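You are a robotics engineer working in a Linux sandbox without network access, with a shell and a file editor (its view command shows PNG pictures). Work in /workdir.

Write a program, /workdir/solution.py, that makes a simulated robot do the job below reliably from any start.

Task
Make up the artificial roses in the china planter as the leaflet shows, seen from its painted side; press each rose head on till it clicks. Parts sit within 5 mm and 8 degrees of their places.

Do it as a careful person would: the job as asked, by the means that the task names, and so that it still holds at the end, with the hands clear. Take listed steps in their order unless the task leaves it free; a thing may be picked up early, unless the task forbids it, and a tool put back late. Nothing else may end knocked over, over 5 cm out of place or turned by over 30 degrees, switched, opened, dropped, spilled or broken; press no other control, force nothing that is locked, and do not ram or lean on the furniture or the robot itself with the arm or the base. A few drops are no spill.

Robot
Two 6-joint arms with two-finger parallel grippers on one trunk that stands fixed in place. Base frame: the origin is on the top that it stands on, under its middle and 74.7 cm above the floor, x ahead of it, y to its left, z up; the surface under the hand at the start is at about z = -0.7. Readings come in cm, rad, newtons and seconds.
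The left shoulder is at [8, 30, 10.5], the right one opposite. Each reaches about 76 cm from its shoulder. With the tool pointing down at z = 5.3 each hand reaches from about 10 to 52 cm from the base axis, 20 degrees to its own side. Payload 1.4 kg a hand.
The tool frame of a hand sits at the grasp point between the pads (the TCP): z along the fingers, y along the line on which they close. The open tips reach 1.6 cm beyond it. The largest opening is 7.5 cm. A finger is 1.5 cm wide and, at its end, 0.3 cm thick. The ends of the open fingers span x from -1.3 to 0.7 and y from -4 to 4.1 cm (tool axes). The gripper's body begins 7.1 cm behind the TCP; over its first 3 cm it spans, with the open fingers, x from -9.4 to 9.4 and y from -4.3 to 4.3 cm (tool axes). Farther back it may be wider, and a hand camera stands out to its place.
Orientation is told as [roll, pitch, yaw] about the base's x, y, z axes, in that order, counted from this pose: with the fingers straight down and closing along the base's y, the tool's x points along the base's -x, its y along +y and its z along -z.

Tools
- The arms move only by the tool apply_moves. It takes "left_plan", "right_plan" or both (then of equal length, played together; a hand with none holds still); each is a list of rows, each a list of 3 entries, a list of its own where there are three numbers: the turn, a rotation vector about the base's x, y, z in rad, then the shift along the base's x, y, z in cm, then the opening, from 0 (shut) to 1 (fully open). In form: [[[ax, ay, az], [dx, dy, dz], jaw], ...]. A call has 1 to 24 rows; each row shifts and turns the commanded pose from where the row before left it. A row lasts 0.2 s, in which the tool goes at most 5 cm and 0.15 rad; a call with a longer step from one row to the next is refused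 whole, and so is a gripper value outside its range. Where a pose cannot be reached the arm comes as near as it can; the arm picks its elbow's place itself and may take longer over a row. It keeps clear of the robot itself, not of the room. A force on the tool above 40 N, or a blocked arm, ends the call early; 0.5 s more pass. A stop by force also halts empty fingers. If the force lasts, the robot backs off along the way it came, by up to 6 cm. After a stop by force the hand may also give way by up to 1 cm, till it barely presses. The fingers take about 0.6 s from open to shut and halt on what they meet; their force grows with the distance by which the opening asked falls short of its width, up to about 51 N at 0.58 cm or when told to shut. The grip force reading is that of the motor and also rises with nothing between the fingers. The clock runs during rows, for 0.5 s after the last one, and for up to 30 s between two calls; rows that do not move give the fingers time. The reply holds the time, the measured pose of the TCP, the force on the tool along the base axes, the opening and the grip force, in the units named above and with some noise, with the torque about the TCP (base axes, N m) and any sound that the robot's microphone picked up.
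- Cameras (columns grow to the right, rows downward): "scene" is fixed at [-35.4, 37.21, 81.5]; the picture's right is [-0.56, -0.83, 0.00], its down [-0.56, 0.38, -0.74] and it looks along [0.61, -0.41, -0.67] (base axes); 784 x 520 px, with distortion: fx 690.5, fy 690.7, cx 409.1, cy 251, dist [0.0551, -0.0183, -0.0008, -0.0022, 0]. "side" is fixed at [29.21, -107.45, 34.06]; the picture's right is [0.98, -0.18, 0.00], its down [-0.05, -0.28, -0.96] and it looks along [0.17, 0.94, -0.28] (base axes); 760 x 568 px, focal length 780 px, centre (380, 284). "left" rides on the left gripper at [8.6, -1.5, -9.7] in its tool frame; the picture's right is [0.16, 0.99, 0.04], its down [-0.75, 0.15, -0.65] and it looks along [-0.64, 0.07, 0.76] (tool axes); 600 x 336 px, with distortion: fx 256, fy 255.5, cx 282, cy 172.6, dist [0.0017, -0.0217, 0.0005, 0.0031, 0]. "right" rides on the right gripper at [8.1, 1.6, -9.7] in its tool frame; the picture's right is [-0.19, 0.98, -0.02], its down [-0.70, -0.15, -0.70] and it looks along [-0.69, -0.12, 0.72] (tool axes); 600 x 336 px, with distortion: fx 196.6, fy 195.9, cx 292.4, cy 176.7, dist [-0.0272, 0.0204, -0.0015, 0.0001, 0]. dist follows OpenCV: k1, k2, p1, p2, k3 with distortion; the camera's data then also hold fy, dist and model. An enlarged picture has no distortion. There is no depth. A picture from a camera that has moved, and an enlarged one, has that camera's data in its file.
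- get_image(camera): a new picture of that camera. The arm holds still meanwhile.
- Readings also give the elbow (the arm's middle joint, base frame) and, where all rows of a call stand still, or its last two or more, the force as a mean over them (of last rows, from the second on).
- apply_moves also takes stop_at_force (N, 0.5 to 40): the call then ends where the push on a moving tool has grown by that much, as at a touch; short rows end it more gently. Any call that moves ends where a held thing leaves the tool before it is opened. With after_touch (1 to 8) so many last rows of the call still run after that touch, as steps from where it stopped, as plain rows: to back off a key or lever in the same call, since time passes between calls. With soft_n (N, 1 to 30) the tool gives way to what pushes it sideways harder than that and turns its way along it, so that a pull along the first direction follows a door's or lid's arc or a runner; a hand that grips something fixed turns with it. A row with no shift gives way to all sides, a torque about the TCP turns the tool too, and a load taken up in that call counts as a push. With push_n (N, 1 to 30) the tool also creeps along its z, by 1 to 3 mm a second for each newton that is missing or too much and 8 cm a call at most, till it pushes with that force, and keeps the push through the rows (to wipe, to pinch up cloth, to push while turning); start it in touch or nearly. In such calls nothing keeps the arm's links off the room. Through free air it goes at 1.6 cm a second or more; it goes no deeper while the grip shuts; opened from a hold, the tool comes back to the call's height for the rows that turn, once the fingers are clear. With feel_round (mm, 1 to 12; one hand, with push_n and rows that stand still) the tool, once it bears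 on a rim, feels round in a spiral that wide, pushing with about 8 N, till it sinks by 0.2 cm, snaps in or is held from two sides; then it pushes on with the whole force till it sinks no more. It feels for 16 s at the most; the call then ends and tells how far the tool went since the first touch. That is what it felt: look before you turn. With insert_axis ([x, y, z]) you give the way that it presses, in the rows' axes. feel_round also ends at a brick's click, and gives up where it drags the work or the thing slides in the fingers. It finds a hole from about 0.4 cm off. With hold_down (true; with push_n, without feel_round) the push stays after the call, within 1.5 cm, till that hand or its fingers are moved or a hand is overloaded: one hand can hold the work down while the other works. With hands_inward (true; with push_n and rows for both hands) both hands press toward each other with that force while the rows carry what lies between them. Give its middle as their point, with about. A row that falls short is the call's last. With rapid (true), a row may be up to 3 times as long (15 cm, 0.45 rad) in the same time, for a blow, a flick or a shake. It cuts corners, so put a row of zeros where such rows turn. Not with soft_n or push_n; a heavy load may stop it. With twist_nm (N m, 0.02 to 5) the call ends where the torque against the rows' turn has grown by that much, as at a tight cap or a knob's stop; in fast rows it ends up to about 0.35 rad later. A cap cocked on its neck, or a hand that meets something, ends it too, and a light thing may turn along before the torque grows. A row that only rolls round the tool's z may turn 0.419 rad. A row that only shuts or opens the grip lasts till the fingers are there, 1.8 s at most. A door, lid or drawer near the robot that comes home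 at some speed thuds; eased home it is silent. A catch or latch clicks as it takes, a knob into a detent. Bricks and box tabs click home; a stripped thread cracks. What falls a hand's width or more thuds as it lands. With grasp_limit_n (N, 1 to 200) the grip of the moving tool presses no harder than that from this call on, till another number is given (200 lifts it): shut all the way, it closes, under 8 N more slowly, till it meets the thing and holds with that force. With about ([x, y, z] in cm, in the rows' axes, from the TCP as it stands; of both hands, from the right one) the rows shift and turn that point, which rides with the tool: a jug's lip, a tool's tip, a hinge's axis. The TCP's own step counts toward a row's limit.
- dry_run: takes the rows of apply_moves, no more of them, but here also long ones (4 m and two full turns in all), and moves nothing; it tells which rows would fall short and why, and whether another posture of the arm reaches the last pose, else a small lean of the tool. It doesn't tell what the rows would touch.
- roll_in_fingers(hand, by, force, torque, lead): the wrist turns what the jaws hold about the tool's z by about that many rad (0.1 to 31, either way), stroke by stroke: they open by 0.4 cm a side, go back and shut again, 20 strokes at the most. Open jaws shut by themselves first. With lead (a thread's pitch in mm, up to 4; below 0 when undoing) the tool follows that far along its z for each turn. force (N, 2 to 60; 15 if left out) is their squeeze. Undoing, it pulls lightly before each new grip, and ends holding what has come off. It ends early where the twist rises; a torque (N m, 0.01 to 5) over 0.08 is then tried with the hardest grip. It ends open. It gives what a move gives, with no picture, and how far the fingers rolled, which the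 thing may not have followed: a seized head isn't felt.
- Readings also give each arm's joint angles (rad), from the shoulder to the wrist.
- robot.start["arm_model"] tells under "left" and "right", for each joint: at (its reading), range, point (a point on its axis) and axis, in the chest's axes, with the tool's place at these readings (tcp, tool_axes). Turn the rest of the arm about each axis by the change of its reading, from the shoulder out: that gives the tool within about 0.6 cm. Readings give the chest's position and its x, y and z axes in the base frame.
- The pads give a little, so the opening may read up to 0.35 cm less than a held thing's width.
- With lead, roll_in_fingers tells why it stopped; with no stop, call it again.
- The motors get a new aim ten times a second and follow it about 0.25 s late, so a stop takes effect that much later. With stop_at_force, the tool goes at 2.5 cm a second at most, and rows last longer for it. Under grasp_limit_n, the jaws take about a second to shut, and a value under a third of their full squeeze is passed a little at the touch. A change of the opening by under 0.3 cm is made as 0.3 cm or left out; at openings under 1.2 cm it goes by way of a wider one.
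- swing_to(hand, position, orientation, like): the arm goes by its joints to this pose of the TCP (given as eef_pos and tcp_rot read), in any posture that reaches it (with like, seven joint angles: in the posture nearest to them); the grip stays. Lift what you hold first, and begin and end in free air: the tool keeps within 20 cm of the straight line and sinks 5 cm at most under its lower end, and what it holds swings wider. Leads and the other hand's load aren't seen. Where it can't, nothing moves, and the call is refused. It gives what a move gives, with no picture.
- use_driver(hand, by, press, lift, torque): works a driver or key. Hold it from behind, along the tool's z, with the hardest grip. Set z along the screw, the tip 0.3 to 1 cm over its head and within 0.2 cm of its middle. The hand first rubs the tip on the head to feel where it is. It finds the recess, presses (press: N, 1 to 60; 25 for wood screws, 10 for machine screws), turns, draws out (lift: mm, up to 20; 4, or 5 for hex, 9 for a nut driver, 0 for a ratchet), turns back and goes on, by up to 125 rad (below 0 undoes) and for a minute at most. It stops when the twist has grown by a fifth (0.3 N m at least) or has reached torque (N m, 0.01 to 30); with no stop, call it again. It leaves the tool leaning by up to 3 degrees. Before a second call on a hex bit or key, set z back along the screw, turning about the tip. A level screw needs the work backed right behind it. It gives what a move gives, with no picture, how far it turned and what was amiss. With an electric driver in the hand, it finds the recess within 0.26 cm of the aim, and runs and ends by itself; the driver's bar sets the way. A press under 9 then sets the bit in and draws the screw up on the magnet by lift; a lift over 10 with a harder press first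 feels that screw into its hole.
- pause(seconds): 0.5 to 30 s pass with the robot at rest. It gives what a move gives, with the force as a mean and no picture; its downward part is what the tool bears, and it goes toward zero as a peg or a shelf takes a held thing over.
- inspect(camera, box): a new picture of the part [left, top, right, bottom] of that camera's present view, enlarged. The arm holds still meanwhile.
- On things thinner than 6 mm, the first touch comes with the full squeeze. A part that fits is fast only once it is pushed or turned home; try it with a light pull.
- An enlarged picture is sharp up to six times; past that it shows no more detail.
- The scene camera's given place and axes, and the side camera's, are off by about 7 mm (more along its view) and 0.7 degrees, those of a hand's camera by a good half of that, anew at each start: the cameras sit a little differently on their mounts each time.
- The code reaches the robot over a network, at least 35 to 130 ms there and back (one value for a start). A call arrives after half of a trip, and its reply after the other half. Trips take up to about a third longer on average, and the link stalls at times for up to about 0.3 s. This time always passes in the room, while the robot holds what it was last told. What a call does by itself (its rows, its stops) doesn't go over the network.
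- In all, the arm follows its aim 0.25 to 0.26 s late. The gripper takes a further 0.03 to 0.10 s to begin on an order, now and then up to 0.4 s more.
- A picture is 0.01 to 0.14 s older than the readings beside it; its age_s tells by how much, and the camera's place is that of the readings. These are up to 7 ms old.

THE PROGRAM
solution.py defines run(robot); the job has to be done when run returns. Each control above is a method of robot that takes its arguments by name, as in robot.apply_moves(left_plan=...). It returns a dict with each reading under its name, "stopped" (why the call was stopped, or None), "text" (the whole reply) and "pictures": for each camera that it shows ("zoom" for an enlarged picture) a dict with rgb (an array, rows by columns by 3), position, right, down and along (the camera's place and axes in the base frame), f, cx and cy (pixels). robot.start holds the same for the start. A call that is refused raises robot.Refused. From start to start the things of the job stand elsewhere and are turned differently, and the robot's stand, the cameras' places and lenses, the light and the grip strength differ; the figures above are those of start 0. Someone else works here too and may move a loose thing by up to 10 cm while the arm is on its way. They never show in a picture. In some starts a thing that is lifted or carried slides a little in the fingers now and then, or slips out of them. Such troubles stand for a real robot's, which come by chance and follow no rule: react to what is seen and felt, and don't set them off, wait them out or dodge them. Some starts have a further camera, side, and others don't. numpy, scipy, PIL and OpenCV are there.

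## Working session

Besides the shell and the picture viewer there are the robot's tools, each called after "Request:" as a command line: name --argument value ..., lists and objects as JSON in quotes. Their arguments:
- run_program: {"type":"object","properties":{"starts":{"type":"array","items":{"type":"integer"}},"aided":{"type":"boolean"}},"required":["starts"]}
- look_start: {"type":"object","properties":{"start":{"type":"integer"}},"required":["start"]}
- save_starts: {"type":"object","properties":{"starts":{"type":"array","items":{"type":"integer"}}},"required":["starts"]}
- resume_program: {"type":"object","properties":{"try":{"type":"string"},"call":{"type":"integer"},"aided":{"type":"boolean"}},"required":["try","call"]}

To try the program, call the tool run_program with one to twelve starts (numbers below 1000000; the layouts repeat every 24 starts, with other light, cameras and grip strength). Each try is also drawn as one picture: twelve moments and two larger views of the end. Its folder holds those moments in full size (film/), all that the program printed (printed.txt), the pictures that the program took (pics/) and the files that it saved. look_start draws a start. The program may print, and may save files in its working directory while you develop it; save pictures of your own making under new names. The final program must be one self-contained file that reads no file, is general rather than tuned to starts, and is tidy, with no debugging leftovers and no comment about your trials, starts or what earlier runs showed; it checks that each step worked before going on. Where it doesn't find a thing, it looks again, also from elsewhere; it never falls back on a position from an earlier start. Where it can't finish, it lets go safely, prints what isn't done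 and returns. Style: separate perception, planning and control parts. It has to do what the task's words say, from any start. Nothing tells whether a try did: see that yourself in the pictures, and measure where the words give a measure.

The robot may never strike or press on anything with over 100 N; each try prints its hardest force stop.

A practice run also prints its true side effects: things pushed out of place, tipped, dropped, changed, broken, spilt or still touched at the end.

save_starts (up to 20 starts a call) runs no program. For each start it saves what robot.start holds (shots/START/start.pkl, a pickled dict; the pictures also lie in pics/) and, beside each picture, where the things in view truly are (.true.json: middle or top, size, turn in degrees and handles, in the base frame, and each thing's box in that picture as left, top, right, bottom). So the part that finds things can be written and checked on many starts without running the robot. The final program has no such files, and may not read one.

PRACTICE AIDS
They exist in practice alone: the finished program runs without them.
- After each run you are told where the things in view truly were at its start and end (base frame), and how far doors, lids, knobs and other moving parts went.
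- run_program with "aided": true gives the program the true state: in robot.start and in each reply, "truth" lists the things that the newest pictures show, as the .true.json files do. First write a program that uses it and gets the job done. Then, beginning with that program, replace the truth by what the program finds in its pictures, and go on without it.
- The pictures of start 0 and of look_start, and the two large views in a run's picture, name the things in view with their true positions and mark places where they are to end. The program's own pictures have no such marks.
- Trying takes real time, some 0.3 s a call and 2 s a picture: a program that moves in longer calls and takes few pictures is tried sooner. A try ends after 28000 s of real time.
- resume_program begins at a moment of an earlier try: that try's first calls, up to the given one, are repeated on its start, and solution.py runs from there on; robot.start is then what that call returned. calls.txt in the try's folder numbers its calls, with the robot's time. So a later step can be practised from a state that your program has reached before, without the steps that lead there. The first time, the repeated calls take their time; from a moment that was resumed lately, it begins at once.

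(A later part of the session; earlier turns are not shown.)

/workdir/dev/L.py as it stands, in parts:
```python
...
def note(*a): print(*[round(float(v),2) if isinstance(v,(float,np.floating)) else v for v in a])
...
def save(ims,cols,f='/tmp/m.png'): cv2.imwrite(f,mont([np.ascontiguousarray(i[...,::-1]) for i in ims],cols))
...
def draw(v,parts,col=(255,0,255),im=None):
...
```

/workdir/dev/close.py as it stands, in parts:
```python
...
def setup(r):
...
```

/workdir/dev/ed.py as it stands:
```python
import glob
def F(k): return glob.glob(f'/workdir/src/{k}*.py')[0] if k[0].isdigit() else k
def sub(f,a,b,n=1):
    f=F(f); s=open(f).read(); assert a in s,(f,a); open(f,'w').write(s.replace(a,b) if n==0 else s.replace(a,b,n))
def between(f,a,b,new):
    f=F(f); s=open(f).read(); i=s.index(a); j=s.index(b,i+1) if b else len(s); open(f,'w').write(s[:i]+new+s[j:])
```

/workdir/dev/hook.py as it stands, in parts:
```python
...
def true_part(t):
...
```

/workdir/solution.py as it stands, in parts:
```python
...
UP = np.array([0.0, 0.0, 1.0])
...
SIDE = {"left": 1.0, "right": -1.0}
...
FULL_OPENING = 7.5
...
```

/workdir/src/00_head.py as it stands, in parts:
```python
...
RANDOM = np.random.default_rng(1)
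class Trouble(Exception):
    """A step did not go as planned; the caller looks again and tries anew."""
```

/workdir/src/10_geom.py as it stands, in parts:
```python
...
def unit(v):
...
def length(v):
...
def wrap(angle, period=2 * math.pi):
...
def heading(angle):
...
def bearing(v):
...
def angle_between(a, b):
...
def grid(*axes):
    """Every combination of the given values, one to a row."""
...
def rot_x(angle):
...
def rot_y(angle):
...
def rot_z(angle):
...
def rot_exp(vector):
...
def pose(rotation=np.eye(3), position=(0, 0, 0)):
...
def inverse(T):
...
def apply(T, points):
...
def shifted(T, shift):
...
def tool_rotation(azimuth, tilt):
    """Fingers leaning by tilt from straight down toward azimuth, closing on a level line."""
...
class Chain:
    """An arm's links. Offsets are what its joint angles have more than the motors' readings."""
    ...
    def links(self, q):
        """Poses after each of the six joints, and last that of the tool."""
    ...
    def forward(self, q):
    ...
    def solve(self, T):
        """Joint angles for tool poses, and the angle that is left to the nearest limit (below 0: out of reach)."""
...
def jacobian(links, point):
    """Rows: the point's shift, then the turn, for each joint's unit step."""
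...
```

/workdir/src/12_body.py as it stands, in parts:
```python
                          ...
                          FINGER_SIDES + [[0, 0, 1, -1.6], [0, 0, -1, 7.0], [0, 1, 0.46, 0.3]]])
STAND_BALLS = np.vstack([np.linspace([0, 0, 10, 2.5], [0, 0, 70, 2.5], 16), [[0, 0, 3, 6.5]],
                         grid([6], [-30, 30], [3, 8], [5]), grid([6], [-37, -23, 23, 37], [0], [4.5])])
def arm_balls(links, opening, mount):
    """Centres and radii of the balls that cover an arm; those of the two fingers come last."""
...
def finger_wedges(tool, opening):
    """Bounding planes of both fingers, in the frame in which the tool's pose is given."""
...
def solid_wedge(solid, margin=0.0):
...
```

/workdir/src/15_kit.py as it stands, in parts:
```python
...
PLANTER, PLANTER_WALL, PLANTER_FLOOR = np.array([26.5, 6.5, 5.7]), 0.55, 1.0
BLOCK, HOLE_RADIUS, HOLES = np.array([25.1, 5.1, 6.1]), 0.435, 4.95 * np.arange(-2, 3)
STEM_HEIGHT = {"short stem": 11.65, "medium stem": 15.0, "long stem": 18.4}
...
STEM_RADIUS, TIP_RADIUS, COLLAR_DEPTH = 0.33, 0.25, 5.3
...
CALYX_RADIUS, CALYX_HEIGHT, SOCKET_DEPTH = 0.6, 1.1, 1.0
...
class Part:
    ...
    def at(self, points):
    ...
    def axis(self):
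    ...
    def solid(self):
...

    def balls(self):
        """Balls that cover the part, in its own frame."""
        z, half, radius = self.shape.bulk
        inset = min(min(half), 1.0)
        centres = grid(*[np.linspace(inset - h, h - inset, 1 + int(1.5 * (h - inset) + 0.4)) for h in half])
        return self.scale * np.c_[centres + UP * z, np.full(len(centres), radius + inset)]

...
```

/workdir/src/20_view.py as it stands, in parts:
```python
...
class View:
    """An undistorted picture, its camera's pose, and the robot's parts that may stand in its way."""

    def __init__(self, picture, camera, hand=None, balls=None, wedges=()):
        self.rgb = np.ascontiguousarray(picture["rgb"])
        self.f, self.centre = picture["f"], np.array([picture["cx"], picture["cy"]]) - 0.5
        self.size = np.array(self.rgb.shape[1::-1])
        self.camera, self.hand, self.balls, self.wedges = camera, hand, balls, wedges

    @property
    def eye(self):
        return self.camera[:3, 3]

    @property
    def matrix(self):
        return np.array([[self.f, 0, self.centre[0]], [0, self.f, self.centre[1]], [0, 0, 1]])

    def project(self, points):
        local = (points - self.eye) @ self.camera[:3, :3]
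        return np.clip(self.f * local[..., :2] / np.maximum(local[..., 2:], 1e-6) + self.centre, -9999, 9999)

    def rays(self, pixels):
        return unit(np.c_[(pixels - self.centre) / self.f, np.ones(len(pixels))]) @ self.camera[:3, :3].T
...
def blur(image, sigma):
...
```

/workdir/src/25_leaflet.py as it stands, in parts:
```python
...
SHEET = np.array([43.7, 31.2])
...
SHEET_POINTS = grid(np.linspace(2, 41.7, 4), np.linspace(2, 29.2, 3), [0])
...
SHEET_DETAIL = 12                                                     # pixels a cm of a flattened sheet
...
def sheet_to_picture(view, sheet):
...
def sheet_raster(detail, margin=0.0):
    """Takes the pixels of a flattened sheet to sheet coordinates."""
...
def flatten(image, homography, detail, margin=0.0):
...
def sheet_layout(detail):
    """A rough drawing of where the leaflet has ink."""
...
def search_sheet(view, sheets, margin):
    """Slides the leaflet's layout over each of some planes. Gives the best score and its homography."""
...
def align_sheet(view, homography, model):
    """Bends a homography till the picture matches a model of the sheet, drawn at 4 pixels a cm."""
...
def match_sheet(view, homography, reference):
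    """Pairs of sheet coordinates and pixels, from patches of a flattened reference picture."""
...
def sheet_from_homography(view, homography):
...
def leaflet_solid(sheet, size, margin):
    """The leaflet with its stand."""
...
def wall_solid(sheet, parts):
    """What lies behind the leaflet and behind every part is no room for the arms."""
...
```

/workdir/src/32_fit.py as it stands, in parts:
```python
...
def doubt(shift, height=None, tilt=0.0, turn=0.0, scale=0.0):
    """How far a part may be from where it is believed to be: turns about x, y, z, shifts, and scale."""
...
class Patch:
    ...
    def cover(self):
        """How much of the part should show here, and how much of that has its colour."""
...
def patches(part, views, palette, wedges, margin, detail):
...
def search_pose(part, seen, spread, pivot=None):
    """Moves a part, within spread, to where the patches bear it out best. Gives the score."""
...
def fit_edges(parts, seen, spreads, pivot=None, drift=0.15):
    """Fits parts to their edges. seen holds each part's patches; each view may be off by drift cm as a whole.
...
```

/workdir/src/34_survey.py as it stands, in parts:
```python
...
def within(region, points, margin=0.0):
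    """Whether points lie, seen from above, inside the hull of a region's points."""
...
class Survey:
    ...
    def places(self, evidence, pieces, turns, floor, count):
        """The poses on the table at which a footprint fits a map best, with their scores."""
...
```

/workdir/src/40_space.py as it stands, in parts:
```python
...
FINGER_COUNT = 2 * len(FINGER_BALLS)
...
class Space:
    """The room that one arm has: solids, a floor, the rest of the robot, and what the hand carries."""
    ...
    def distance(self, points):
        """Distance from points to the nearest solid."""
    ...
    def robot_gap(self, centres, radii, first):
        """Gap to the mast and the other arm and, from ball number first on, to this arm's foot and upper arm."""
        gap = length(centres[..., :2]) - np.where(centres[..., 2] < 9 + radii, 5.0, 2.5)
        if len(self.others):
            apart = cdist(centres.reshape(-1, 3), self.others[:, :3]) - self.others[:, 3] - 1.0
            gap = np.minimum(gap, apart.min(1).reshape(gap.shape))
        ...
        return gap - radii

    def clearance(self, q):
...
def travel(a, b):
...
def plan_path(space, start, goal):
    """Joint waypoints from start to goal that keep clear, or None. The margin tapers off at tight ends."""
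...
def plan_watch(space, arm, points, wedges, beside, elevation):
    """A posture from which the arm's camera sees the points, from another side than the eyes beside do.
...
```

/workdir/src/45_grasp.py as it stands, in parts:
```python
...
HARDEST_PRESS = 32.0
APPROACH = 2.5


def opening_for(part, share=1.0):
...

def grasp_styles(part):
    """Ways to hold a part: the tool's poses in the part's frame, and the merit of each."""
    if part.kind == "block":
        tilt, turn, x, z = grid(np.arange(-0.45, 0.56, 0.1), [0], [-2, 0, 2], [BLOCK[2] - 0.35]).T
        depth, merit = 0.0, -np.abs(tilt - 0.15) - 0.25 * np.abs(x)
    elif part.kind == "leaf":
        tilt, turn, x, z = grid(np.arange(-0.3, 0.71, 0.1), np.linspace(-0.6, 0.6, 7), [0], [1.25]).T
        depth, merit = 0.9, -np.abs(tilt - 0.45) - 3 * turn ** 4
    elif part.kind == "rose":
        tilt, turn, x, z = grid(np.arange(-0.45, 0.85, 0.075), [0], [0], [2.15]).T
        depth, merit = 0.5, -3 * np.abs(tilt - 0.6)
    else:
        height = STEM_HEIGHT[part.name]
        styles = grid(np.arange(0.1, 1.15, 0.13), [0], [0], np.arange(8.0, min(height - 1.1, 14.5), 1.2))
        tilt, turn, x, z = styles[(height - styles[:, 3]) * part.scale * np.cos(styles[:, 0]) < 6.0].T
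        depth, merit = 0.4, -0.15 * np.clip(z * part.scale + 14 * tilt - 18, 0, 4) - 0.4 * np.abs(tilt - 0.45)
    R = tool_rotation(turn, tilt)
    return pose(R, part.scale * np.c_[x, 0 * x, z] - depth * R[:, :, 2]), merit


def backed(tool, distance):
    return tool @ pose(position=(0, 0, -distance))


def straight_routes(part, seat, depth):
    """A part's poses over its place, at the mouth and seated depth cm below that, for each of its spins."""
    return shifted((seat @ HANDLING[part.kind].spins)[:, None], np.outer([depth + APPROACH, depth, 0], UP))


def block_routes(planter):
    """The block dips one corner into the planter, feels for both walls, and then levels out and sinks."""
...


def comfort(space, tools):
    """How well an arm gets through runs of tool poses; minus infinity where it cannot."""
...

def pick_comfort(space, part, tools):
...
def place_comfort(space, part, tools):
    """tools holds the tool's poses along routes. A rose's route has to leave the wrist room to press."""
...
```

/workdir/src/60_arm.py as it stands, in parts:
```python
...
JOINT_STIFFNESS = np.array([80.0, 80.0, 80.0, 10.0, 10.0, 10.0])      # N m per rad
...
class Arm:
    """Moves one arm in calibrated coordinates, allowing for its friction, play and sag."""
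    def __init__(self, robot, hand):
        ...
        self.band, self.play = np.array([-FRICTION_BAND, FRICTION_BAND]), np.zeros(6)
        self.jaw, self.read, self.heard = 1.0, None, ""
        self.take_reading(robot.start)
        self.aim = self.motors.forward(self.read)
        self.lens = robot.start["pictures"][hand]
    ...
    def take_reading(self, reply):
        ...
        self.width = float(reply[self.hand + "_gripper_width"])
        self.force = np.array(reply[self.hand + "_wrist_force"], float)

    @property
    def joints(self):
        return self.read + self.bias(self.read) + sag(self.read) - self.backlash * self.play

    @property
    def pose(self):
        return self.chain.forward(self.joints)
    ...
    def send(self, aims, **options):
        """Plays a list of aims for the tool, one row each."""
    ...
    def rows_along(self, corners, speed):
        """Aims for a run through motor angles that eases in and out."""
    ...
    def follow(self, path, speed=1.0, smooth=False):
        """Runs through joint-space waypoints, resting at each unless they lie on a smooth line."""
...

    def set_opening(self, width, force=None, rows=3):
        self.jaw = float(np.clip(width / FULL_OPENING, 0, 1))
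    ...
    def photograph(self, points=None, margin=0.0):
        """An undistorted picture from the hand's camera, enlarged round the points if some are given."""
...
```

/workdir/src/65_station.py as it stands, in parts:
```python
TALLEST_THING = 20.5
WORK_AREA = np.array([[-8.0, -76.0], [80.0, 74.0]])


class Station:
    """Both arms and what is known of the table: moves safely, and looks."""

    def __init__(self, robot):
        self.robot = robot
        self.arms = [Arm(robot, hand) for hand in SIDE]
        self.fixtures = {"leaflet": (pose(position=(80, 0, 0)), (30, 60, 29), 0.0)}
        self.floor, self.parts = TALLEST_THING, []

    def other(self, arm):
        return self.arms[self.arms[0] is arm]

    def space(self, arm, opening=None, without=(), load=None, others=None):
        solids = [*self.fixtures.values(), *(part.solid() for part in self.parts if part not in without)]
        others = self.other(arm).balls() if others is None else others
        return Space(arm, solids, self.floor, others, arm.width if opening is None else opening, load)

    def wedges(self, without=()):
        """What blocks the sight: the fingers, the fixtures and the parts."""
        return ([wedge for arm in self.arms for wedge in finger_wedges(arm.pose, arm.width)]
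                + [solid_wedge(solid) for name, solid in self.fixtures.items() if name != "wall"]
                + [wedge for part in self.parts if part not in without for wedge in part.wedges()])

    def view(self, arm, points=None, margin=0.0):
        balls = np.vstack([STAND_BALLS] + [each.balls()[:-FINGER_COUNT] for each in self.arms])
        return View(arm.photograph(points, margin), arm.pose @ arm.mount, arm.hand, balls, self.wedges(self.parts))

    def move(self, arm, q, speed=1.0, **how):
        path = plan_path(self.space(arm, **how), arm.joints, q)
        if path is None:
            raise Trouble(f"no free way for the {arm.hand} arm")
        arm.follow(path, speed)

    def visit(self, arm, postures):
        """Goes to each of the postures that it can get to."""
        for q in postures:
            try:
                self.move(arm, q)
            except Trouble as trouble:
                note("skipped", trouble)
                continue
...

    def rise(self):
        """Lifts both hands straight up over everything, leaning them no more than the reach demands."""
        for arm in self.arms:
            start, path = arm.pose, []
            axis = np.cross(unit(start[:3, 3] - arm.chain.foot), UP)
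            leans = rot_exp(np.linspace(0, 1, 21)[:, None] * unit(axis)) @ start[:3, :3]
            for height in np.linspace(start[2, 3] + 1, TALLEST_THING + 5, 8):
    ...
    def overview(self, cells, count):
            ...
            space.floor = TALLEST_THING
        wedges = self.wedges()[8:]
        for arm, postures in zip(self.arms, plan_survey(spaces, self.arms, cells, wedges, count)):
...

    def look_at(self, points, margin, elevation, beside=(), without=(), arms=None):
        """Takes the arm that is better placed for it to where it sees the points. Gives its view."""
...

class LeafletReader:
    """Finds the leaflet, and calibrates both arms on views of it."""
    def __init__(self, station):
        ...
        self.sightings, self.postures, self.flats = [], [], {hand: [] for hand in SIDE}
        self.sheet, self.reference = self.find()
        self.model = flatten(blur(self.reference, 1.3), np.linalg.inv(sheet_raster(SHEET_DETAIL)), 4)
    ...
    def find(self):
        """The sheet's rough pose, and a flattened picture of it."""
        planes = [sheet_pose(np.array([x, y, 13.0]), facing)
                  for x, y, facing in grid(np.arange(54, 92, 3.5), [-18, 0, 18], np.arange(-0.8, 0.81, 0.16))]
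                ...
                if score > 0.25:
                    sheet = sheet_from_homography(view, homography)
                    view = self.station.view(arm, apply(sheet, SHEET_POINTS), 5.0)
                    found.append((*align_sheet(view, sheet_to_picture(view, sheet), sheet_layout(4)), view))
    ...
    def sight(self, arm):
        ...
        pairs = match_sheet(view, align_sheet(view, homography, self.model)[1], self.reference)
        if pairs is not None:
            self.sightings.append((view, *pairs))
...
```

View /tmp/m.png

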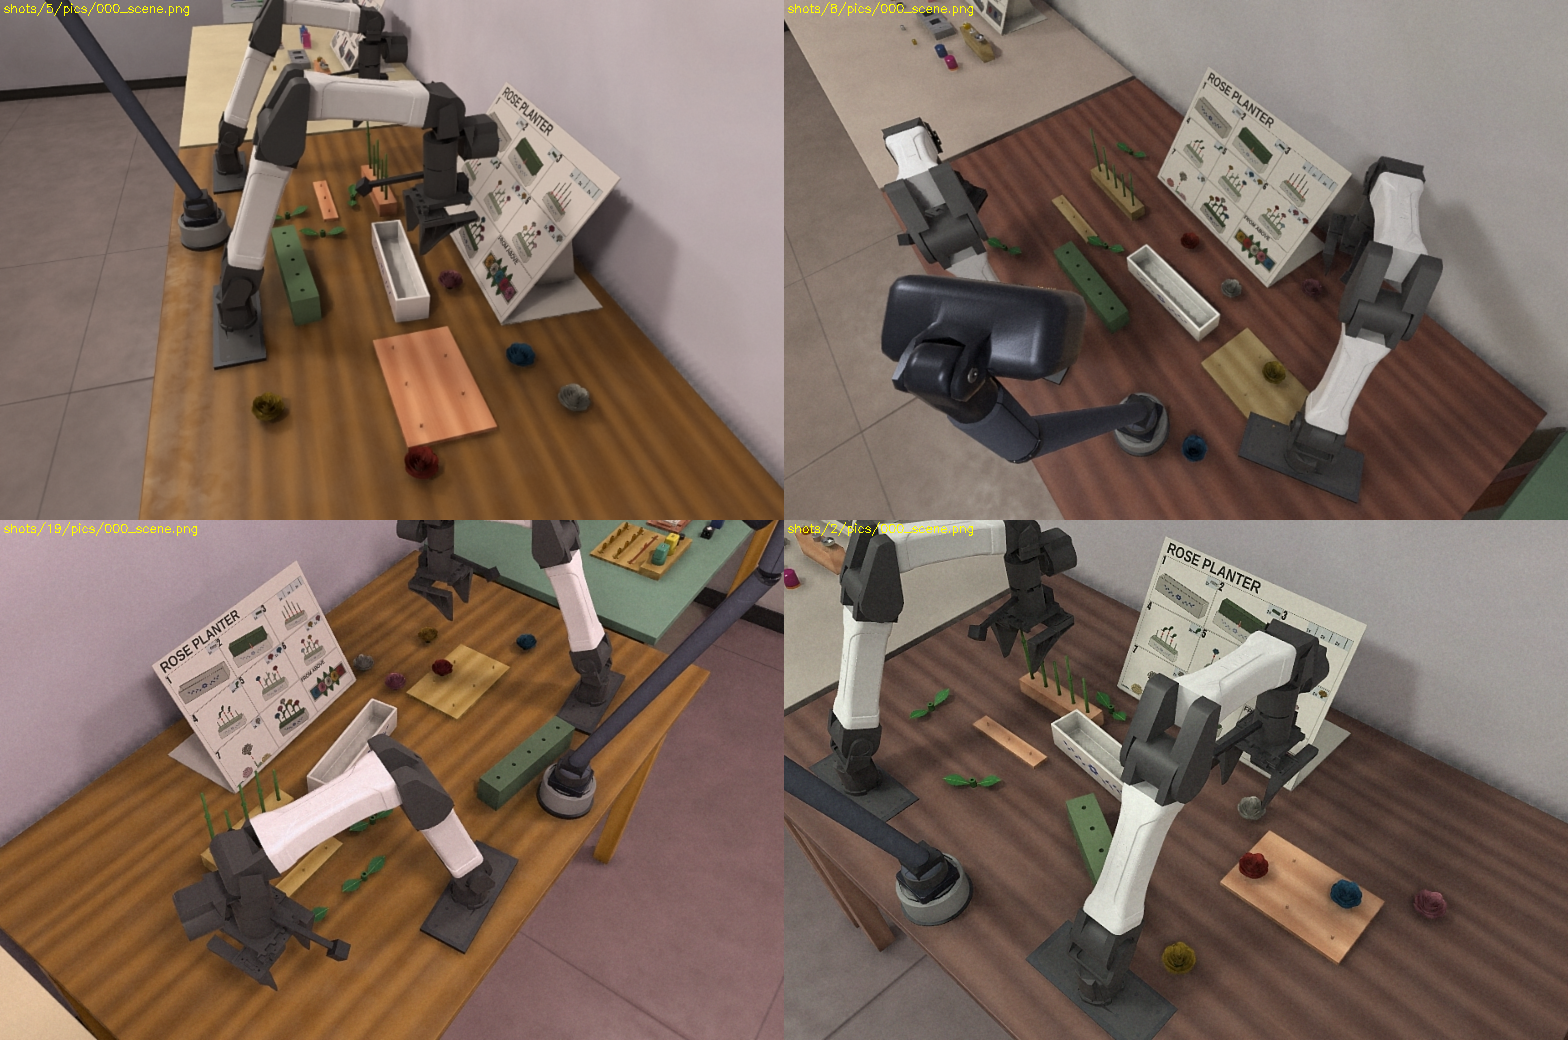

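```bash
cd /workdir && cat > /tmp/e.py <<'E'
exec(open('dev/ed.py').read())
# ---- space
sub('40','''        gap = length(centres[..., :2]) - np.where(centres[..., 2] < 9 + radii, 5.0, 2.5)
''','''        out, up = length(centres[..., :2]), centres[..., 2]
        gap = np.min([np.hypot(np.maximum(out - radius, 0), np.maximum(up - top, 0)) for radius, top in MAST], axis=0)
''')
sub('12','STAND_BALLS =','MAST = ((5.0, 6.0), (3.9, 9.5), (2.5, 99.0))                                # radius, top\nSTAND_BALLS =')
# ---- grasp
between('45','def grasp_styles','def backed','''def grasp_styles(part):
    """Ways to hold a part: the tool's poses in its frame, their merits, and which are fit to assemble it with."""
    if part.kind == "block":
        styles = grid(np.arange(-0.45, 0.56, 0.1), [0], [0], np.linspace(-4, 4, 5), [BLOCK[2] - 0.35], [0])
        tilt, turn, lean, x, z, depth = styles.T
        merit = -np.abs(tilt - 0.15) - 0.25 * np.abs(x)
    elif part.kind == "leaf":
        tilts = np.arange(-0.3, 0.71, 0.1)
        styles = np.vstack([grid(tilts, np.linspace(-0.6, 0.6, 7), [0], [0], [1.25], [0.9]),
                            grid(tilts[5:], [-1.45, -1.15, -0.85, 0.85, 1.15, 1.45], [0], [0], [1.7], [0.9]),
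                            grid(tilts[2::2], [-0.5, 0, 0.5], [-0.55, -0.3, 0.3, 0.55], [0], [1.15], [0.9])])
        tilt, turn, lean, x, z, depth = styles.T
        merit = -np.abs(tilt - 0.45) - np.minimum(3 * turn ** 4, 1.2) - 3 * np.abs(lean)
    elif part.kind == "rose":
        tilt, turn, lean, x, z, depth = grid(np.arange(-0.45, 0.85, 0.075), [0], [0], [0], [2.15], [0.5]).T
        merit = -3 * np.abs(tilt - 0.6)
    else:
        height = STEM_HEIGHT[part.name]
        levels = np.arange(8.0, min(height - 1.1, 14.5), 1.2)
        styles = np.vstack([grid(np.arange(0.1, 1.15, 0.13), [0], [0], [0], levels, [0.4]),
                            grid([1.1, 1.25, 1.4], [0], [0], [0], levels, [1.3])])
        tilt, turn, lean, x, z, depth = styles[(height - styles[:, 4]) * part.scale * np.cos(styles[:, 0]) < 6.0].T
        merit = -0.15 * np.clip(z * part.scale + 14 * tilt - 18, 0, 4) - 0.4 * np.abs(tilt - 0.45) - (depth > 1)
    R = rot_x(lean) @ tool_rotation(turn, tilt)
    pinch = part.scale * np.c_[x, 0 * x, z]
    return pose(R, pinch - depth[:, None] * R[:, :, 2]), merit, (lean == 0) & (np.abs(turn) < 0.7)


''')
between('45','def straight_routes','def block_routes','')
sub('45','def comfort(','''class Step:
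    """One part going into or onto its base, at a hole of the block."""

    DEPTHS = {"block": PLANTER[2] - PLANTER_FLOOR, "stem": BLOCK[2], "leaf": COLLAR_DEPTH, "rose": SOCKET_DEPTH}

    def __init__(self, part, base, block, hole=0.0):
        self.part, self.base, self.block, self.hole = part, base, block, hole
        self.depth, self.clicked = self.DEPTHS[part.kind] * part.scale, False

    @property
    def mouth(self):
        """Where the part's foot meets the base."""
        return self.base.at((self.hole, 0, BLOCK[2])) if self.part.kind == "stem" else self.base.top

    @property
    def seat(self):
        row = self.base if self.part is self.block else self.block
        yaw = bearing(row.pose[:3, 0]) + math.pi / 2 * (self.part.kind == "leaf")
        return pose(rot_z(yaw), self.mouth - self.depth * self.base.axis)

    def routes(self):
        """Each way to the seat, as a run of the part's poses."""
        if self.part.kind == "block":
            return block_routes(self.base)
        heights = np.outer([self.depth + APPROACH, self.depth, 0], UP)
        return shifted((self.seat @ HANDLING[self.part.kind].spins)[:, None], heights)

    def errors(self):
        """How far the part is off its seat: sideways, in height, in tilt and, if that matters, in its turn."""
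        off = inverse(self.seat) @ self.part.pose
        turn = wrap(bearing(off[:3, 0]), math.pi) * (self.part.kind in ("block", "leaf"))
        return np.array([length(off[:2, 3]), off[2, 3], angle_between(off[:3, 2], UP), turn])


def comfort(''')
s=open(F('45')).read()+'''

class GraspPlanner:
    """Chooses the arm and grasp for a step, and a place to set the part down on the way if that is needed."""

    def __init__(self, station, step):
        self.station, self.part, self.spins = station, step.part, HANDLING[step.part.kind].spins
        part, arms = step.part, station.arms
        self.grips, self.merit, proper = grasp_styles(part)
        self.spaces = {arm: station.space(arm, opening_for(part), [part], alone=True) for arm in arms}
        self.onward = {arm: np.full(len(proper), -np.inf) for arm in arms}
        for arm in arms:
            space = station.space(arm, opening_for(part, RELEASE), [part, step.base], alone=True)
            self.onward[arm][proper] = place_comfort(space, part, step.routes() @ self.grips[proper, None, None]).max(1)

    def reach(self, arm, places, merits, count):
        """For each place of the part, the best of the count styles of highest merit there: total merit and grasp."""
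        styles = np.argsort(-merits)[:count]
        grasps = (self.spins @ self.grips[styles, None]).reshape(-1, 4, 4)
        totals = pick_comfort(self.spaces[arm], self.part, places[:, None] @ grasps)
        totals += np.repeat(merits[styles], len(self.spins))
        return totals.max(1), grasps[totals.argmax(1)]

    def direct(self):
        """Merit, arm and grasp for taking the part straight to its seat."""
        plans = [(*self.reach(arm, self.part.pose[None], onward + self.merit, 99), arm)
                 for arm, onward in self.onward.items()]
        merit, grasp, arm = max(plans, key=lambda plan: plan[0][0])
        return merit[0], arm, grasp[0]

    def free_spots(self, count=260):
        """Poses in which the part could stand on the table, and a merit for those known to be bare."""
        station, part = self.station, self.part
        points = np.vstack([RANDOM.uniform([12, -45, 0], [55, 45, 0], (count, 3)), *station.bare_spots * 8])
        spots = pose(rot_z(RANDOM.uniform(0, math.pi, len(points))), points * [1, 1, 0] + station.floor * UP)
        balls = part.balls()
        gap = (self.spaces[station.arms[0]].distance(apply(spots, balls[:, :3])) - balls[:, 3]).min(1)
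        free = (gap > 2.0) & within(station.table, points, 8.0)
        return spots[free], 0.5 * (np.arange(len(points)) >= count)[free] - 0.5

    def detour(self):
        """Merit, arm, grasp and spot for moving the part to where it can be taken to its seat from."""
        spots, worth = self.free_spots()
        worth += np.max([self.reach(arm, spots, onward + self.merit, 96 // len(self.spins) // 4)[0]
                         for arm, onward in self.onward.items()], axis=0)
        order, best = np.argsort(-worth)[:60], (-np.inf, None, None, None)
        for arm, space in self.spaces.items():
            grasps = self.spins @ self.grips[:, None]
            picks = pick_comfort(space, self.part, self.part.pose @ grasps) + 0.5 * self.merit[:, None]
            for style in np.argsort(-picks.max(1))[:5]:
                downs = pick_comfort(space, self.part, spots[order, None] @ grasps[style]).max(1)
                totals = worth[order] + picks[style].max() + 0.5 * downs
                if totals.max() > best[0]:
                    best = totals.max(), arm, grasps[style, picks[style].argmax()], spots[order[totals.argmax()]]
        return best

    def choose(self, detour=False):
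        """The arm, its pose in the part's frame, and the spot to set the part down on, or None."""
        best = (-np.inf,) if detour else (*self.direct(), None)
        if best[0] < -2.3 and self.part.kind != "stem":
            merit, *rest = self.detour()
            best = max(best, (merit - 0.4, *rest), key=lambda plan: plan[0])
        if not np.isfinite(best[0]):
            raise Trouble(f"no way to take the {self.part.name}")
        note("plan", self.part.name, best[0], best[1].hand, "tilt", np.arccos(-best[2][2, 2]), best[2][:3, 3], None if best[3] is None else best[3][:3, 3])
        return best[1:]
'''
open(F('45'),'w').write(s)
sub('45','APPROACH = 2.5\n','APPROACH = 2.5          # height over its base at which a part is first looked at\nRELEASE = 0.65          # share of their play that the fingers open to let go\n')
# ---- arm
sub('60','''        self.jaw, self.read, self.heard = 1.0, None, ""
''','''        self.jaw, self.read, self.heard = 1.0, None, ""
        self.held = self.grip = None
''')
sub('60','''_wrist_force"], float)
''','''_wrist_force"], float)
        if self.held:
            self.held.pose = self.pose @ self.grip

    def hold(self, part):
        """From now on the part, as it is placed, rides with the hand."""
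        self.held, self.grip = part, inverse(self.pose) @ part.pose
''')
sub('60','''    def balls(self):
        return np.column_stack(arm_balls(self.chain.links(self.joints), self.width, self.mount))''','''    @property
    def parked(self):
        return np.array([1.0 * SIDE[self.hand], -0.55, 1.45, 1.35, 0, 0])

    def balls(self, q=None):
        return np.column_stack(arm_balls(self.chain.links(self.joints if q is None else q), self.width, self.mount))''')
sub('60','''    def set_opening(''','''    def presser(self, point):
        """Gives a function that pushes a point of the tool straight down with a force, keeping it in line."""
        start, correction = self.motors.forward(self.read), np.zeros(6)

        def push(force, **options):
            tool = shifted(start, UP * (self.motors.forward(self.read) - start)[2, 3])
            q = self.motors.solve(tool)[0]
            correction[:] = np.clip(correction + 0.6 * (q - self.read), -0.08, 0.08)
            torque = jacobian(self.motors.links(q), apply(tool, point))[2] * force / 100
            aims = self.rows_along([self.motors.solve(self.aim)[0], q + correction - torque / JOINT_STIFFNESS], 0.4)
            self.send(aims + aims[-1:], **options)
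        return push

    def set_opening(''')
# ---- station
between('65','class Station','    def rise','''class Station:
    """Both arms and what is known of the table: moves safely, and takes pictures."""

    def __init__(self, robot):
        self.arms = [Arm(robot, hand) for hand in SIDE]
        self.fixtures = {"leaflet": (pose(position=(80, 0, 0)), (30, 60, 29), 0.0)}
        self.floor, self.parts, self.bare_spots = TALLEST_THING, [], []
        cells = grid(np.arange(-4.0, 80, 5), np.arange(-72.0, 74, 5), [2.0])
        self.table = cells[np.min([length((cells - arm.chain.foot)[:, :2]) for arm in self.arms], axis=0) < 72]

    def other(self, arm):
        return self.arms[self.arms[0] is arm]

    def space(self, arm, opening=None, without=(), alone=False):
        """The room that an arm has, now or with the other arm parked."""
        solids = [part.solid() for part in self.parts if part not in (*without, arm.held)]
        other, load = self.other(arm), None
        if arm.held:
            balls = arm.held.balls()
            load = np.c_[apply(arm.grip, balls[:, :3]), balls[:, 3]]
        return Space(arm, [*self.fixtures.values(), *solids], self.floor, other.balls(other.parked if alone else None),
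                     max(arm.width, arm.jaw * FULL_OPENING) if opening is None else opening, load)

    def screens(self):
        """The fingers and fixtures, as wedges that block the sight."""
        return ([wedge for arm in self.arms for wedge in finger_wedges(arm.pose, arm.width)]
                + [solid_wedge(solid) for name, solid in self.fixtures.items() if name != "wall"])

    def wedges(self, without=()):
        return [wedge for part in self.parts if part not in without for wedge in part.wedges()]

    def view(self, arm, points=None, margin=0.0):
        balls = np.vstack([STAND_BALLS] + [each.balls()[:-FINGER_COUNT] for each in self.arms])
        return View(arm.photograph(points, margin), arm.pose @ arm.mount, arm.hand, balls, self.screens())

    def move(self, arm, q):
        if travel(q, arm.joints) > 1.5:
            path = plan_path(self.space(arm), arm.joints, q)
            if path is None:
                raise Trouble(f"no free way for the {arm.hand} arm")
            arm.follow(path, 0.7 if arm.held else 1.0)

    def visit(self, arm, postures):
        """Goes to each of the postures that it can get to."""
        for q in postures:
            try:
                self.move(arm, q)
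            except Trouble as trouble:
                note("skipped", trouble)
                continue
            yield q

    def park(self, arm):
        self.move(arm, arm.parked)

''')
sub('65','WORK_AREA = np.array([[-8.0, -76.0], [80.0, 74.0]])\n','')
sub('65','''        for arm in self.arms:
            self.park(arm)
        spaces,''','''        for arm in self.arms:
            self.park(arm)
            arm.jaw = 0.0
        spaces,''')
sub('65','wedges = self.wedges()[8:]','wedges = [solid_wedge(self.fixtures["leaflet"]), *(solid_wedge(part.solid()) for part in self.parts[:2])]')
between('65','    def look_at','class LeafletReader','''    def look_at(self, points, margin, elevation, beside=(), without=()):
        """Takes the free arm that is better placed for it to where it sees the points. Gives its view, or None."""
        wedges, eyes = self.screens() + self.wedges(without), [view.eye for view in beside]
        plans = [(*plan_watch(self.space(arm, 0.0), arm, points, wedges, eyes, elevation), arm)
                 for arm in self.arms if not arm.held]
        for _, q, arm in sorted(plans, key=lambda plan: -plan[0]):
            if q is not None:
                if self.space(arm).clearance(arm.joints)[0] > 1.0:
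                    arm.jaw = 0.0
                for _ in self.visit(arm, [q]):
                    return self.view(arm, points, margin)
        return None


''')
sub('65','''[view.eye for view in beside]''','''[getattr(view, "eye", view) for view in beside]''')
between('65','''        self.sheet, self.reference = self.find()''','''        planes = [''','''        self.sheet = self.find()
        station.fixtures.update(leaflet=leaflet_solid(self.sheet, 1.0, 5.0), wall=wall_solid(self.sheet, []))
        self.model = sheet_layout(4)
        self.reference = self.face()
        self.model = flatten(blur(self.reference, 1.3), np.linalg.inv(sheet_raster(SHEET_DETAIL)), 4)

    def find(self):
        """The sheet's rough pose."""
''')
between('65','''                sheet = sheet_from_homography(view, homography)
                return sheet, flatten''','''        if pairs is not None''','''                return sheet_from_homography(view, homography)
        raise Trouble("the leaflet was not found")

    def face(self):
        """A flattened grey picture of the whole sheet, taken from in front of it."""
        for border in (2.5, 1.5, 0.5, 0.0, -1.0):
            corners = apply(self.sheet, grid(*np.linspace(-border, SHEET + border, 3).T, [0]))
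            view = self.station.look_at(corners, 2.0, (0.3, 0.8), [corners[1]])
            score, homography = self.match(view) if view else (0.0, None)
            note("face", border, score)
            if score > 0.6:
                self.sheet = sheet_from_homography(view, homography)
                return flatten(view.rgb, sheet_to_picture(view, self.sheet), SHEET_DETAIL).mean(2)
        raise Trouble("the leaflet could not be seen as a whole")

    @property
    def scaled(self):
        return self.sheet @ np.diag([self.size, self.size, 1, 1])

    def match(self, view):
        _, homography = search_sheet(view, [self.scaled @ pose(position=UP * depth) for depth in (-6, -3, 0, 3, 6)], 8.0)
        return (0.0, None) if homography is None else align_sheet(view, homography, self.model)

    def sight(self, arm):
        view = self.station.view(arm, apply(self.scaled, SHEET_POINTS), 3.0)
        _, homography = self.match(view)
        pairs = None if homography is None else match_sheet(view, homography, self.reference)
''')
sub('65','''        wedges, eyes = self.screens() + self.wedges(without), [getattr(view, "eye", view) for view in beside]
        plans = [(*plan_watch(self.space(arm, 0.0), arm, points, wedges, eyes, elevation), arm)''','''        wedges = self.screens() + self.wedges(without)
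        plans = [(*plan_watch(self.space(arm, 0.0), arm, points, wedges, beside, elevation), arm)''')
sub('15','KIT = (','''REST_POSES = {"planter": [np.eye(3)], "block": [np.eye(3)], "stem": [np.eye(3), rot_y(1.55), rot_y(-1.55)],
              "leaf": rot_x(np.array([0, 1.08, -1.08])),
              "rose": [np.eye(3), *rot_exp(0.8 * heading(np.arange(6) * math.pi / 3))]}
KIT = (''')
open(F('32'),'a').write('''

def place_part(part, views, palette, wedges, spread, guesses=None):
    """Fits a part to views, from the best of some guesses at its pose. Gives the worst view's share of its colour."""
    coarse, fine = (8, 16) if part.kind in ("planter", "block") else (12, 35)
    seen = [patch for patch in patches(part, views, palette, wedges, 2 * spread[3], coarse) if patch]
    results, scale = [], part.scale
    for k, guess in enumerate([part.pose] if guesses is None else guesses):
        part.pose, part.scale = guess, scale
        score = search_pose(part, seen, np.maximum(spread, doubt(0, 0, 0.2, 0.2)) if k else spread)
        results.append((score - 0.05 * (k > 0), part.pose, part.scale))
    _, part.pose, part.scale = max(results, key=lambda result: result[0])
    seen = patches(part, views, palette, wedges, 0.3, fine)
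    if seen and part.kind != "rose":
        support = fit_edges([part], [seen], [np.minimum(spread, doubt(0.3, 0.3, 0.06, 0.06, 0.02))])[0][0]
    else: support = []
    note("  place", part.name, np.array([r[0] for r in results]), support, colour_share(seen), part.foot, part.axis[:2])
    return colour_share(seen)


def colour_share(seen):
    """How much of a part has its colour, in the worst of the patches that should show it."""
    covers = [patch.cover() for patch in seen if patch]
    most = max([shown for shown, _ in covers], default=0.0)
    return min([found / shown for shown, found in covers if shown > max(0.4 * most, 0.05)], default=0.0)


def resting_poses(part, floor):
    """The part's pose, and then the other ways in which it might lie there."""
    poses = [part.pose]
    for rest in REST_POSES[part.kind] if part.kind != "stem" else []:
        R = rot_z(bearing(part.pose[:3, 0])) @ rest
        if angle_between(R[:, 2], part.axis) > 0.3:
            foot = part.middle - R[:, 2] * part.scale * part.shape.bulk[0]
            poses.append(pose(R, np.r_[foot[:2], floor - part.scale * (part.shape.corners @ R[2]).min()]))
    return poses
''')
E
python3 /tmp/e.py; cat > /tmp/c.py <<'E'
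exec(open('dev/close.py').read())
ims=[]
for r in sys.argv[1:]:
    r=[x for x in runs if x.endswith(r)][0]; D,pal=setup(r); print(r); parts=[true_part(t) for t,V in D['close']]; pl=[p for p in parts if p.kind=='planter'][0]
    for p,(t,V) in zip(parts,D['close']):
        if p.kind not in('rose','leaf'): continue
        p.scale=pl.scale; t0=time.time(); W=[w for o in parts if o is not p for w in o.wedges()]
        c=place_part(p,V,pal,W,doubt(.7,.6,.06,.1),resting_poses(p,pl.foot[2]+.3))
        if t['tilt']>5 or p.axis[2]<.98 or c<.7: print('   ^',t['tilt'],time.time()-t0); ims+=[cv2.resize(draw(v,[p]),(450,252)) for v in V]
save(ims,3)
E
python3 /tmp/c.py 45 61 65 32
```

```text
026_start45
  place leaf [1.75 0.97 1.14] [0.76 0.87] 0.87 [45.28 39.6  -0.07] [-0.02  0.01]
  place leaf [1.61 1.17 0.92] [0.72 0.76] 0.87 [57.61 21.67 -0.12] [-0.02  0.01]
  place leaf [1.84 1.05 0.98] [0.9  0.82] 0.91 [17.05 23.58 -0.34] [-0.01 -0.03]
  place blue rose [1.06 0.72 0.85 0.79 0.82 0.7  0.7 ] [] 0.97 [ 20.83 -36.25  -0.16] [-0.01  0.01]
  place pink rose [1.1  0.57 0.75 0.69 0.88 0.92 0.79] [] 0.96 [ 37.79 -55.32  -0.41] [0.   0.07]
  place red rose [1.01 0.64 0.61 0.76 0.8  0.77 0.66] [] 1.0 [ 12.59 -48.8   -0.25] [ 0.04 -0.02]
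  place white rose [0.71 0.46 0.56 0.95 0.96 0.44 0.38] [] 0.61 [ 43.37 -29.46   0.27] [0.48 0.53]
   ^ 46 0.8966941833496094
  place yellow rose [1.13 0.62 0.71 0.7  0.91 0.86 0.92] [] 1.0 [ 46.83 -17.83  -0.19] [-0.02  0.02]
027_start61
  place leaf [0.55 1.22 0.54] [0.67 0.69] 0.68 [30.71 57.86  0.79] [ 0.8  -0.27]
   ^ 62 0.32629966735839844
  place leaf [1.59 1.18 1.14] [0.79 0.77] 0.9 [37.24 34.97  0.05] [-0.01  0.  ]
  place leaf [1.68 1.   0.88] [0.84 0.77] 0.88 [18.09 40.86  1.17] [ 0.   -0.03]
  place blue rose [1.2  0.95 0.97 1.   0.92 0.66 0.83] [] 0.95 [55.37 -8.05 -0.17] [-0.04  0.02]
  place yellow rose [1.26 0.7  0.77 1.02 1.04 1.02 0.83] [] 0.95 [ 42.06 -39.95  -0.16] [-0.03  0.02]
  place white rose [1.07 0.72 0.74 0.67 0.6  0.76 0.76] [] 1.0 [ 35.98 -13.68   0.96] [-0.04 -0.03]
  place red rose [1.   0.81 0.69 0.66 0.63 0.68 0.84] [] 0.98 [ 23.01 -21.9   -0.32] [-0.05  0.01]
  place pink rose [1.12 0.84 0.65 0.9  0.91 0.89 0.73] [] 0.78 [ 52.34 -31.94  -0.28] [-0.01  0.01]
027_start65
  place leaf [1.05 0.82 0.69] [0.8 0.2] 0.54 [61.3  11.17 -0.77] [ 0.04 -0.04]
   ^ 0 0.3489570617675781
  place leaf [1.57 0.94 0.99] [0.76 0.76] 0.89 [40.12 29.38 -0.5 ] [-0.02 -0.04]
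  place leaf [1.7  0.84 1.12] [0.81 0.76] 0.86 [29.53  3.62  0.67] [-0.02  0.  ]
  place blue rose [1.14 0.78 0.75 0.87 0.9  0.85 0.82] [] 0.96 [ 13.08 -51.52  -0.25] [-0.01  0.02]
  place pink rose [0.89 0.54 0.64 0.62 0.61 0.58 0.52] [] 0.84 [ 33.01 -45.58   0.99] [-0.1   0.03]
  place white rose [0.85 0.63 0.57 0.61 0.63 0.73 0.74] [] 0.89 [ 18.61 -36.26  -0.13] [-0.03  0.07]
  place yellow rose [1.08 0.86 0.59 0.66 0.71 0.7  0.76] [] 0.92 [ 28.97 -33.41  -0.27] [ 0.04 -0.02]
  place red rose [0.98 0.69 0.7  0.52 0.57 0.61 0.76] [] 0.97 [ 33.41 -60.06   0.98] [-0.05  0.04]
026_start32
  place leaf [1.82 1.21 1.09] [0.89 0.86] 0.88 [36.37 25.2  -1.05] [0.01 0.02]
  place leaf [1.4  0.7  1.13] [0.74 0.6 ] 0.81 [69.44 32.86 -1.26] [ 0.01 -0.  ]
  place leaf [1.71 0.95 0.95] [0.85 0.86] 0.85 [27.07 48.31 -1.29] [-0.   -0.01]
  place yellow rose [1.11 0.66 0.77 0.77 0.8  0.84 0.57] [] 0.88 [ 18.46 -21.06   0.57] [-0.03  0.03]
  place red rose [1.29 0.86 0.84 0.85 0.93 1.03 1.05] [] 0.99 [44.36  5.89 -0.91] [-0.03  0.01]
  place white rose [1.07 0.72 0.66 0.84 0.88 0.93 0.82] [] 0.87 [35.03 -7.4  -0.48] [-0.1   0.04]
  place pink rose [1.2  0.6  0.9  1.01 0.98 0.96 0.93] [] 0.9 [ 41.56 -24.44  -0.48] [-0.    0.02]
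  place blue rose [1.26 0.97 0.92 0.96 0.74 0.87 1.06] [] 0.97 [ -0.69 -10.61  -0.48] [-0.01 -0.  ]
```

View /tmp/m.png

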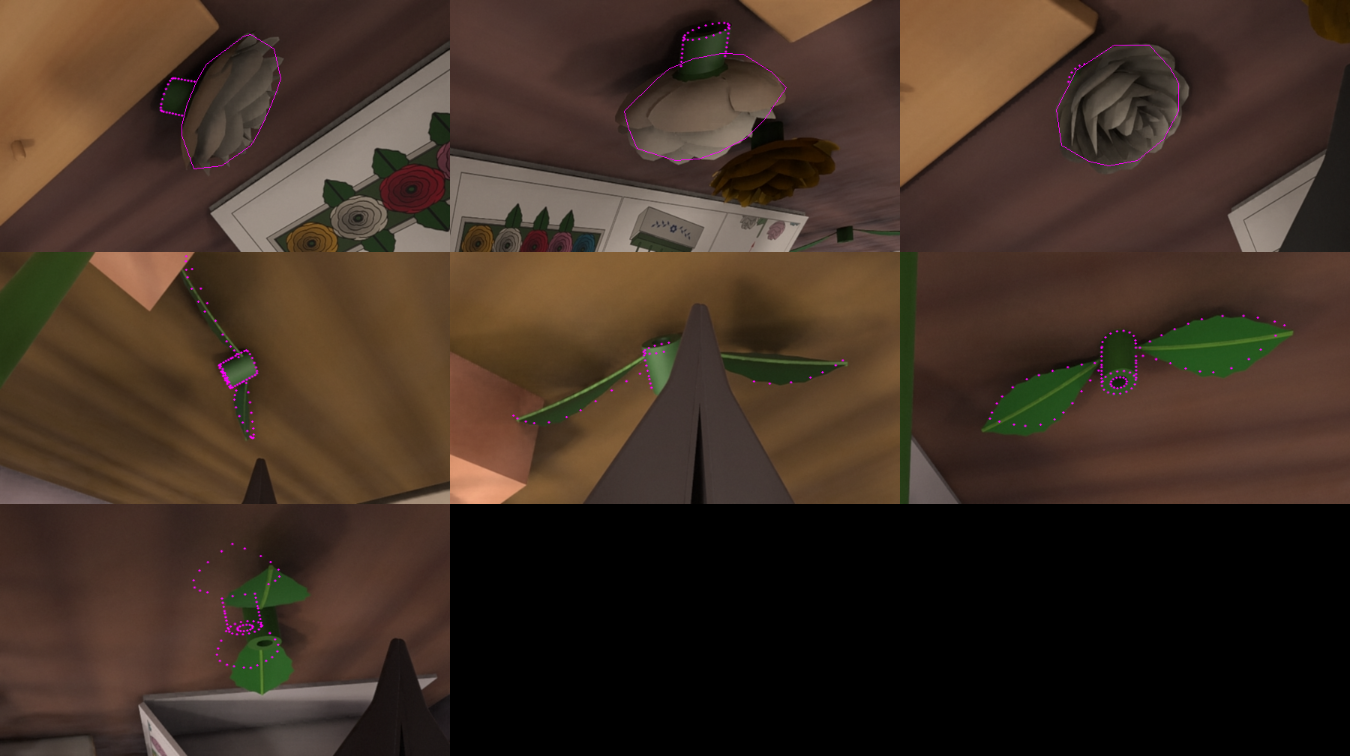

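```bash
cd /workdir && cat > /tmp/c.py <<'E'
exec(open('dev/close.py').read())
for r in sys.argv[1:]:
    r=[x for x in runs if x.endswith(r)][0]; D,pal=setup(r); print(r); parts=[true_part(t) for t,V in D['close']]; pl=[p for p in parts if p.kind=='planter'][0]
    print(*[l for l in open(f'runs/{r}/notes.txt') if 'misfit' in l],sep='',end='')
    for p,(t,V) in zip(parts,D['close']):
        if p.kind not in('rose','leaf') or t['tilt']>3: continue
        p.scale=pl.scale; W=[w for o in parts if o is not p for w in o.wedges()]; P0=p.pose
        for v in V:
            p.pose=P0; search_pose(p,patches(p,[v],pal,W,2,12),doubt(.8)); d=p.foot-P0[:3,3]; u=unit(p.middle-v.eye); d-=u*(d@u)
            foot,off,mount,_=D['arms'][v.hand]; q=Chain(pose(position=foot)).solve(v.camera@inverse(mount))[0]
            print(' ',p.name[:5],v.hand[0],round(length(p.middle-v.eye)),d,q)
        p.pose=P0
E
python3 /tmp/c.py 65
```

```text
027_start65
[56|3|46] misfit [0.8  1.26 2.08] 14 [ 11.21  -2.99  -0.89 118.64  36.32   5.89] [-11.39   1.45   1.   -70.86 -31.4   25.12]
[167|6|130] misfit [1.04 5.65 6.21] 22 [ 10.65  -2.79  -2.07 120.87  35.25   6.54] [-10.76   0.42   1.21 -70.7  -31.16  26.1 ]
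  leaf l 26 [0.07 0.04 0.08] [-0.47  0.42  1.29  0.78 -0.06  0.12]
  leaf l 22 [ 1.36 -0.03  0.49] [-0.14  0.8   0.97  0.89  0.44  1.27]
  leaf l 19 [ 0.52 -0.05 -0.12] [0.09 0.61 1.18 1.37 0.33 1.28]
  leaf l 21 [0.13 0.17 0.01] [0.09 0.06 1.88 1.1  0.18 0.71]
  leaf r 19 [-0.06 -0.07 -0.08] [1.09 0.46 1.44 0.84 0.13 0.34]
  leaf r 18 [-0.09 -0.02 -0.05] [ 0.86  0.41  1.5   0.87 -0.04 -0.4 ]
  blue  r 16 [-0.33 -0.31  0.06] [-0.6   0.1   2.03  0.96  0.02 -1.85]
  blue  r 14 [-0.08 -0.   -0.13] [-1.37  0.25  1.89  0.95 -0.63 -1.5 ]
  blue  r 17 [ 0.01 -0.03  0.01] [-1.6   0.05  2.05  1.18 -0.64 -1.59]
  pink  r 19 [-0.13 -0.05 -0.16] [-0.9  -0.05  1.89  0.87 -0.6  -0.64]
  pink  r 13 [-0.29  0.02 -0.02] [-0.61  0.48  1.49  1.09 -0.6  -1.57]
  pink  r 17 [-0.25 -0.15 -0.1 ] [-0.44 -0.15  2.12  0.72  0.16  0.17]
  white r 13 [-0.23 -0.1  -0.02] [-0.33 -0.24  2.24  0.95  0.06  0.07]
  white r 15 [-0.08  0.03 -0.06] [-0.96 -0.23  2.37  0.68 -0.58 -1.06]
  white r 16 [-0.1   0.03  0.13] [-0.57 -0.11  2.19  1.22  0.28  1.87]
  yello r 13 [-0.2   0.05  0.09] [-0.5  -0.12  2.22  1.12  0.07  1.86]
  yello r 15 [-0.27  0.06  0.17] [0.14 0.27 1.82 1.34 0.71 1.79]
  yello r 19 [-0.36 -0.14  0.04] [-0.27  0.5   1.37  1.38 -0.44 -1.64]
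  red r r 18 [-0.4  -0.27 -0.11] [-0.49  0.47  1.46  1.36  0.16 -1.1 ]
  red r r 17 [-0.2   0.    0.16] [-0.49  0.47  1.45  0.82  0.68  0.66]
  red r r 15 [-0.09 -0.06 -0.13] [-1.04  0.54  1.33  0.8  -0.44 -0.66]
```

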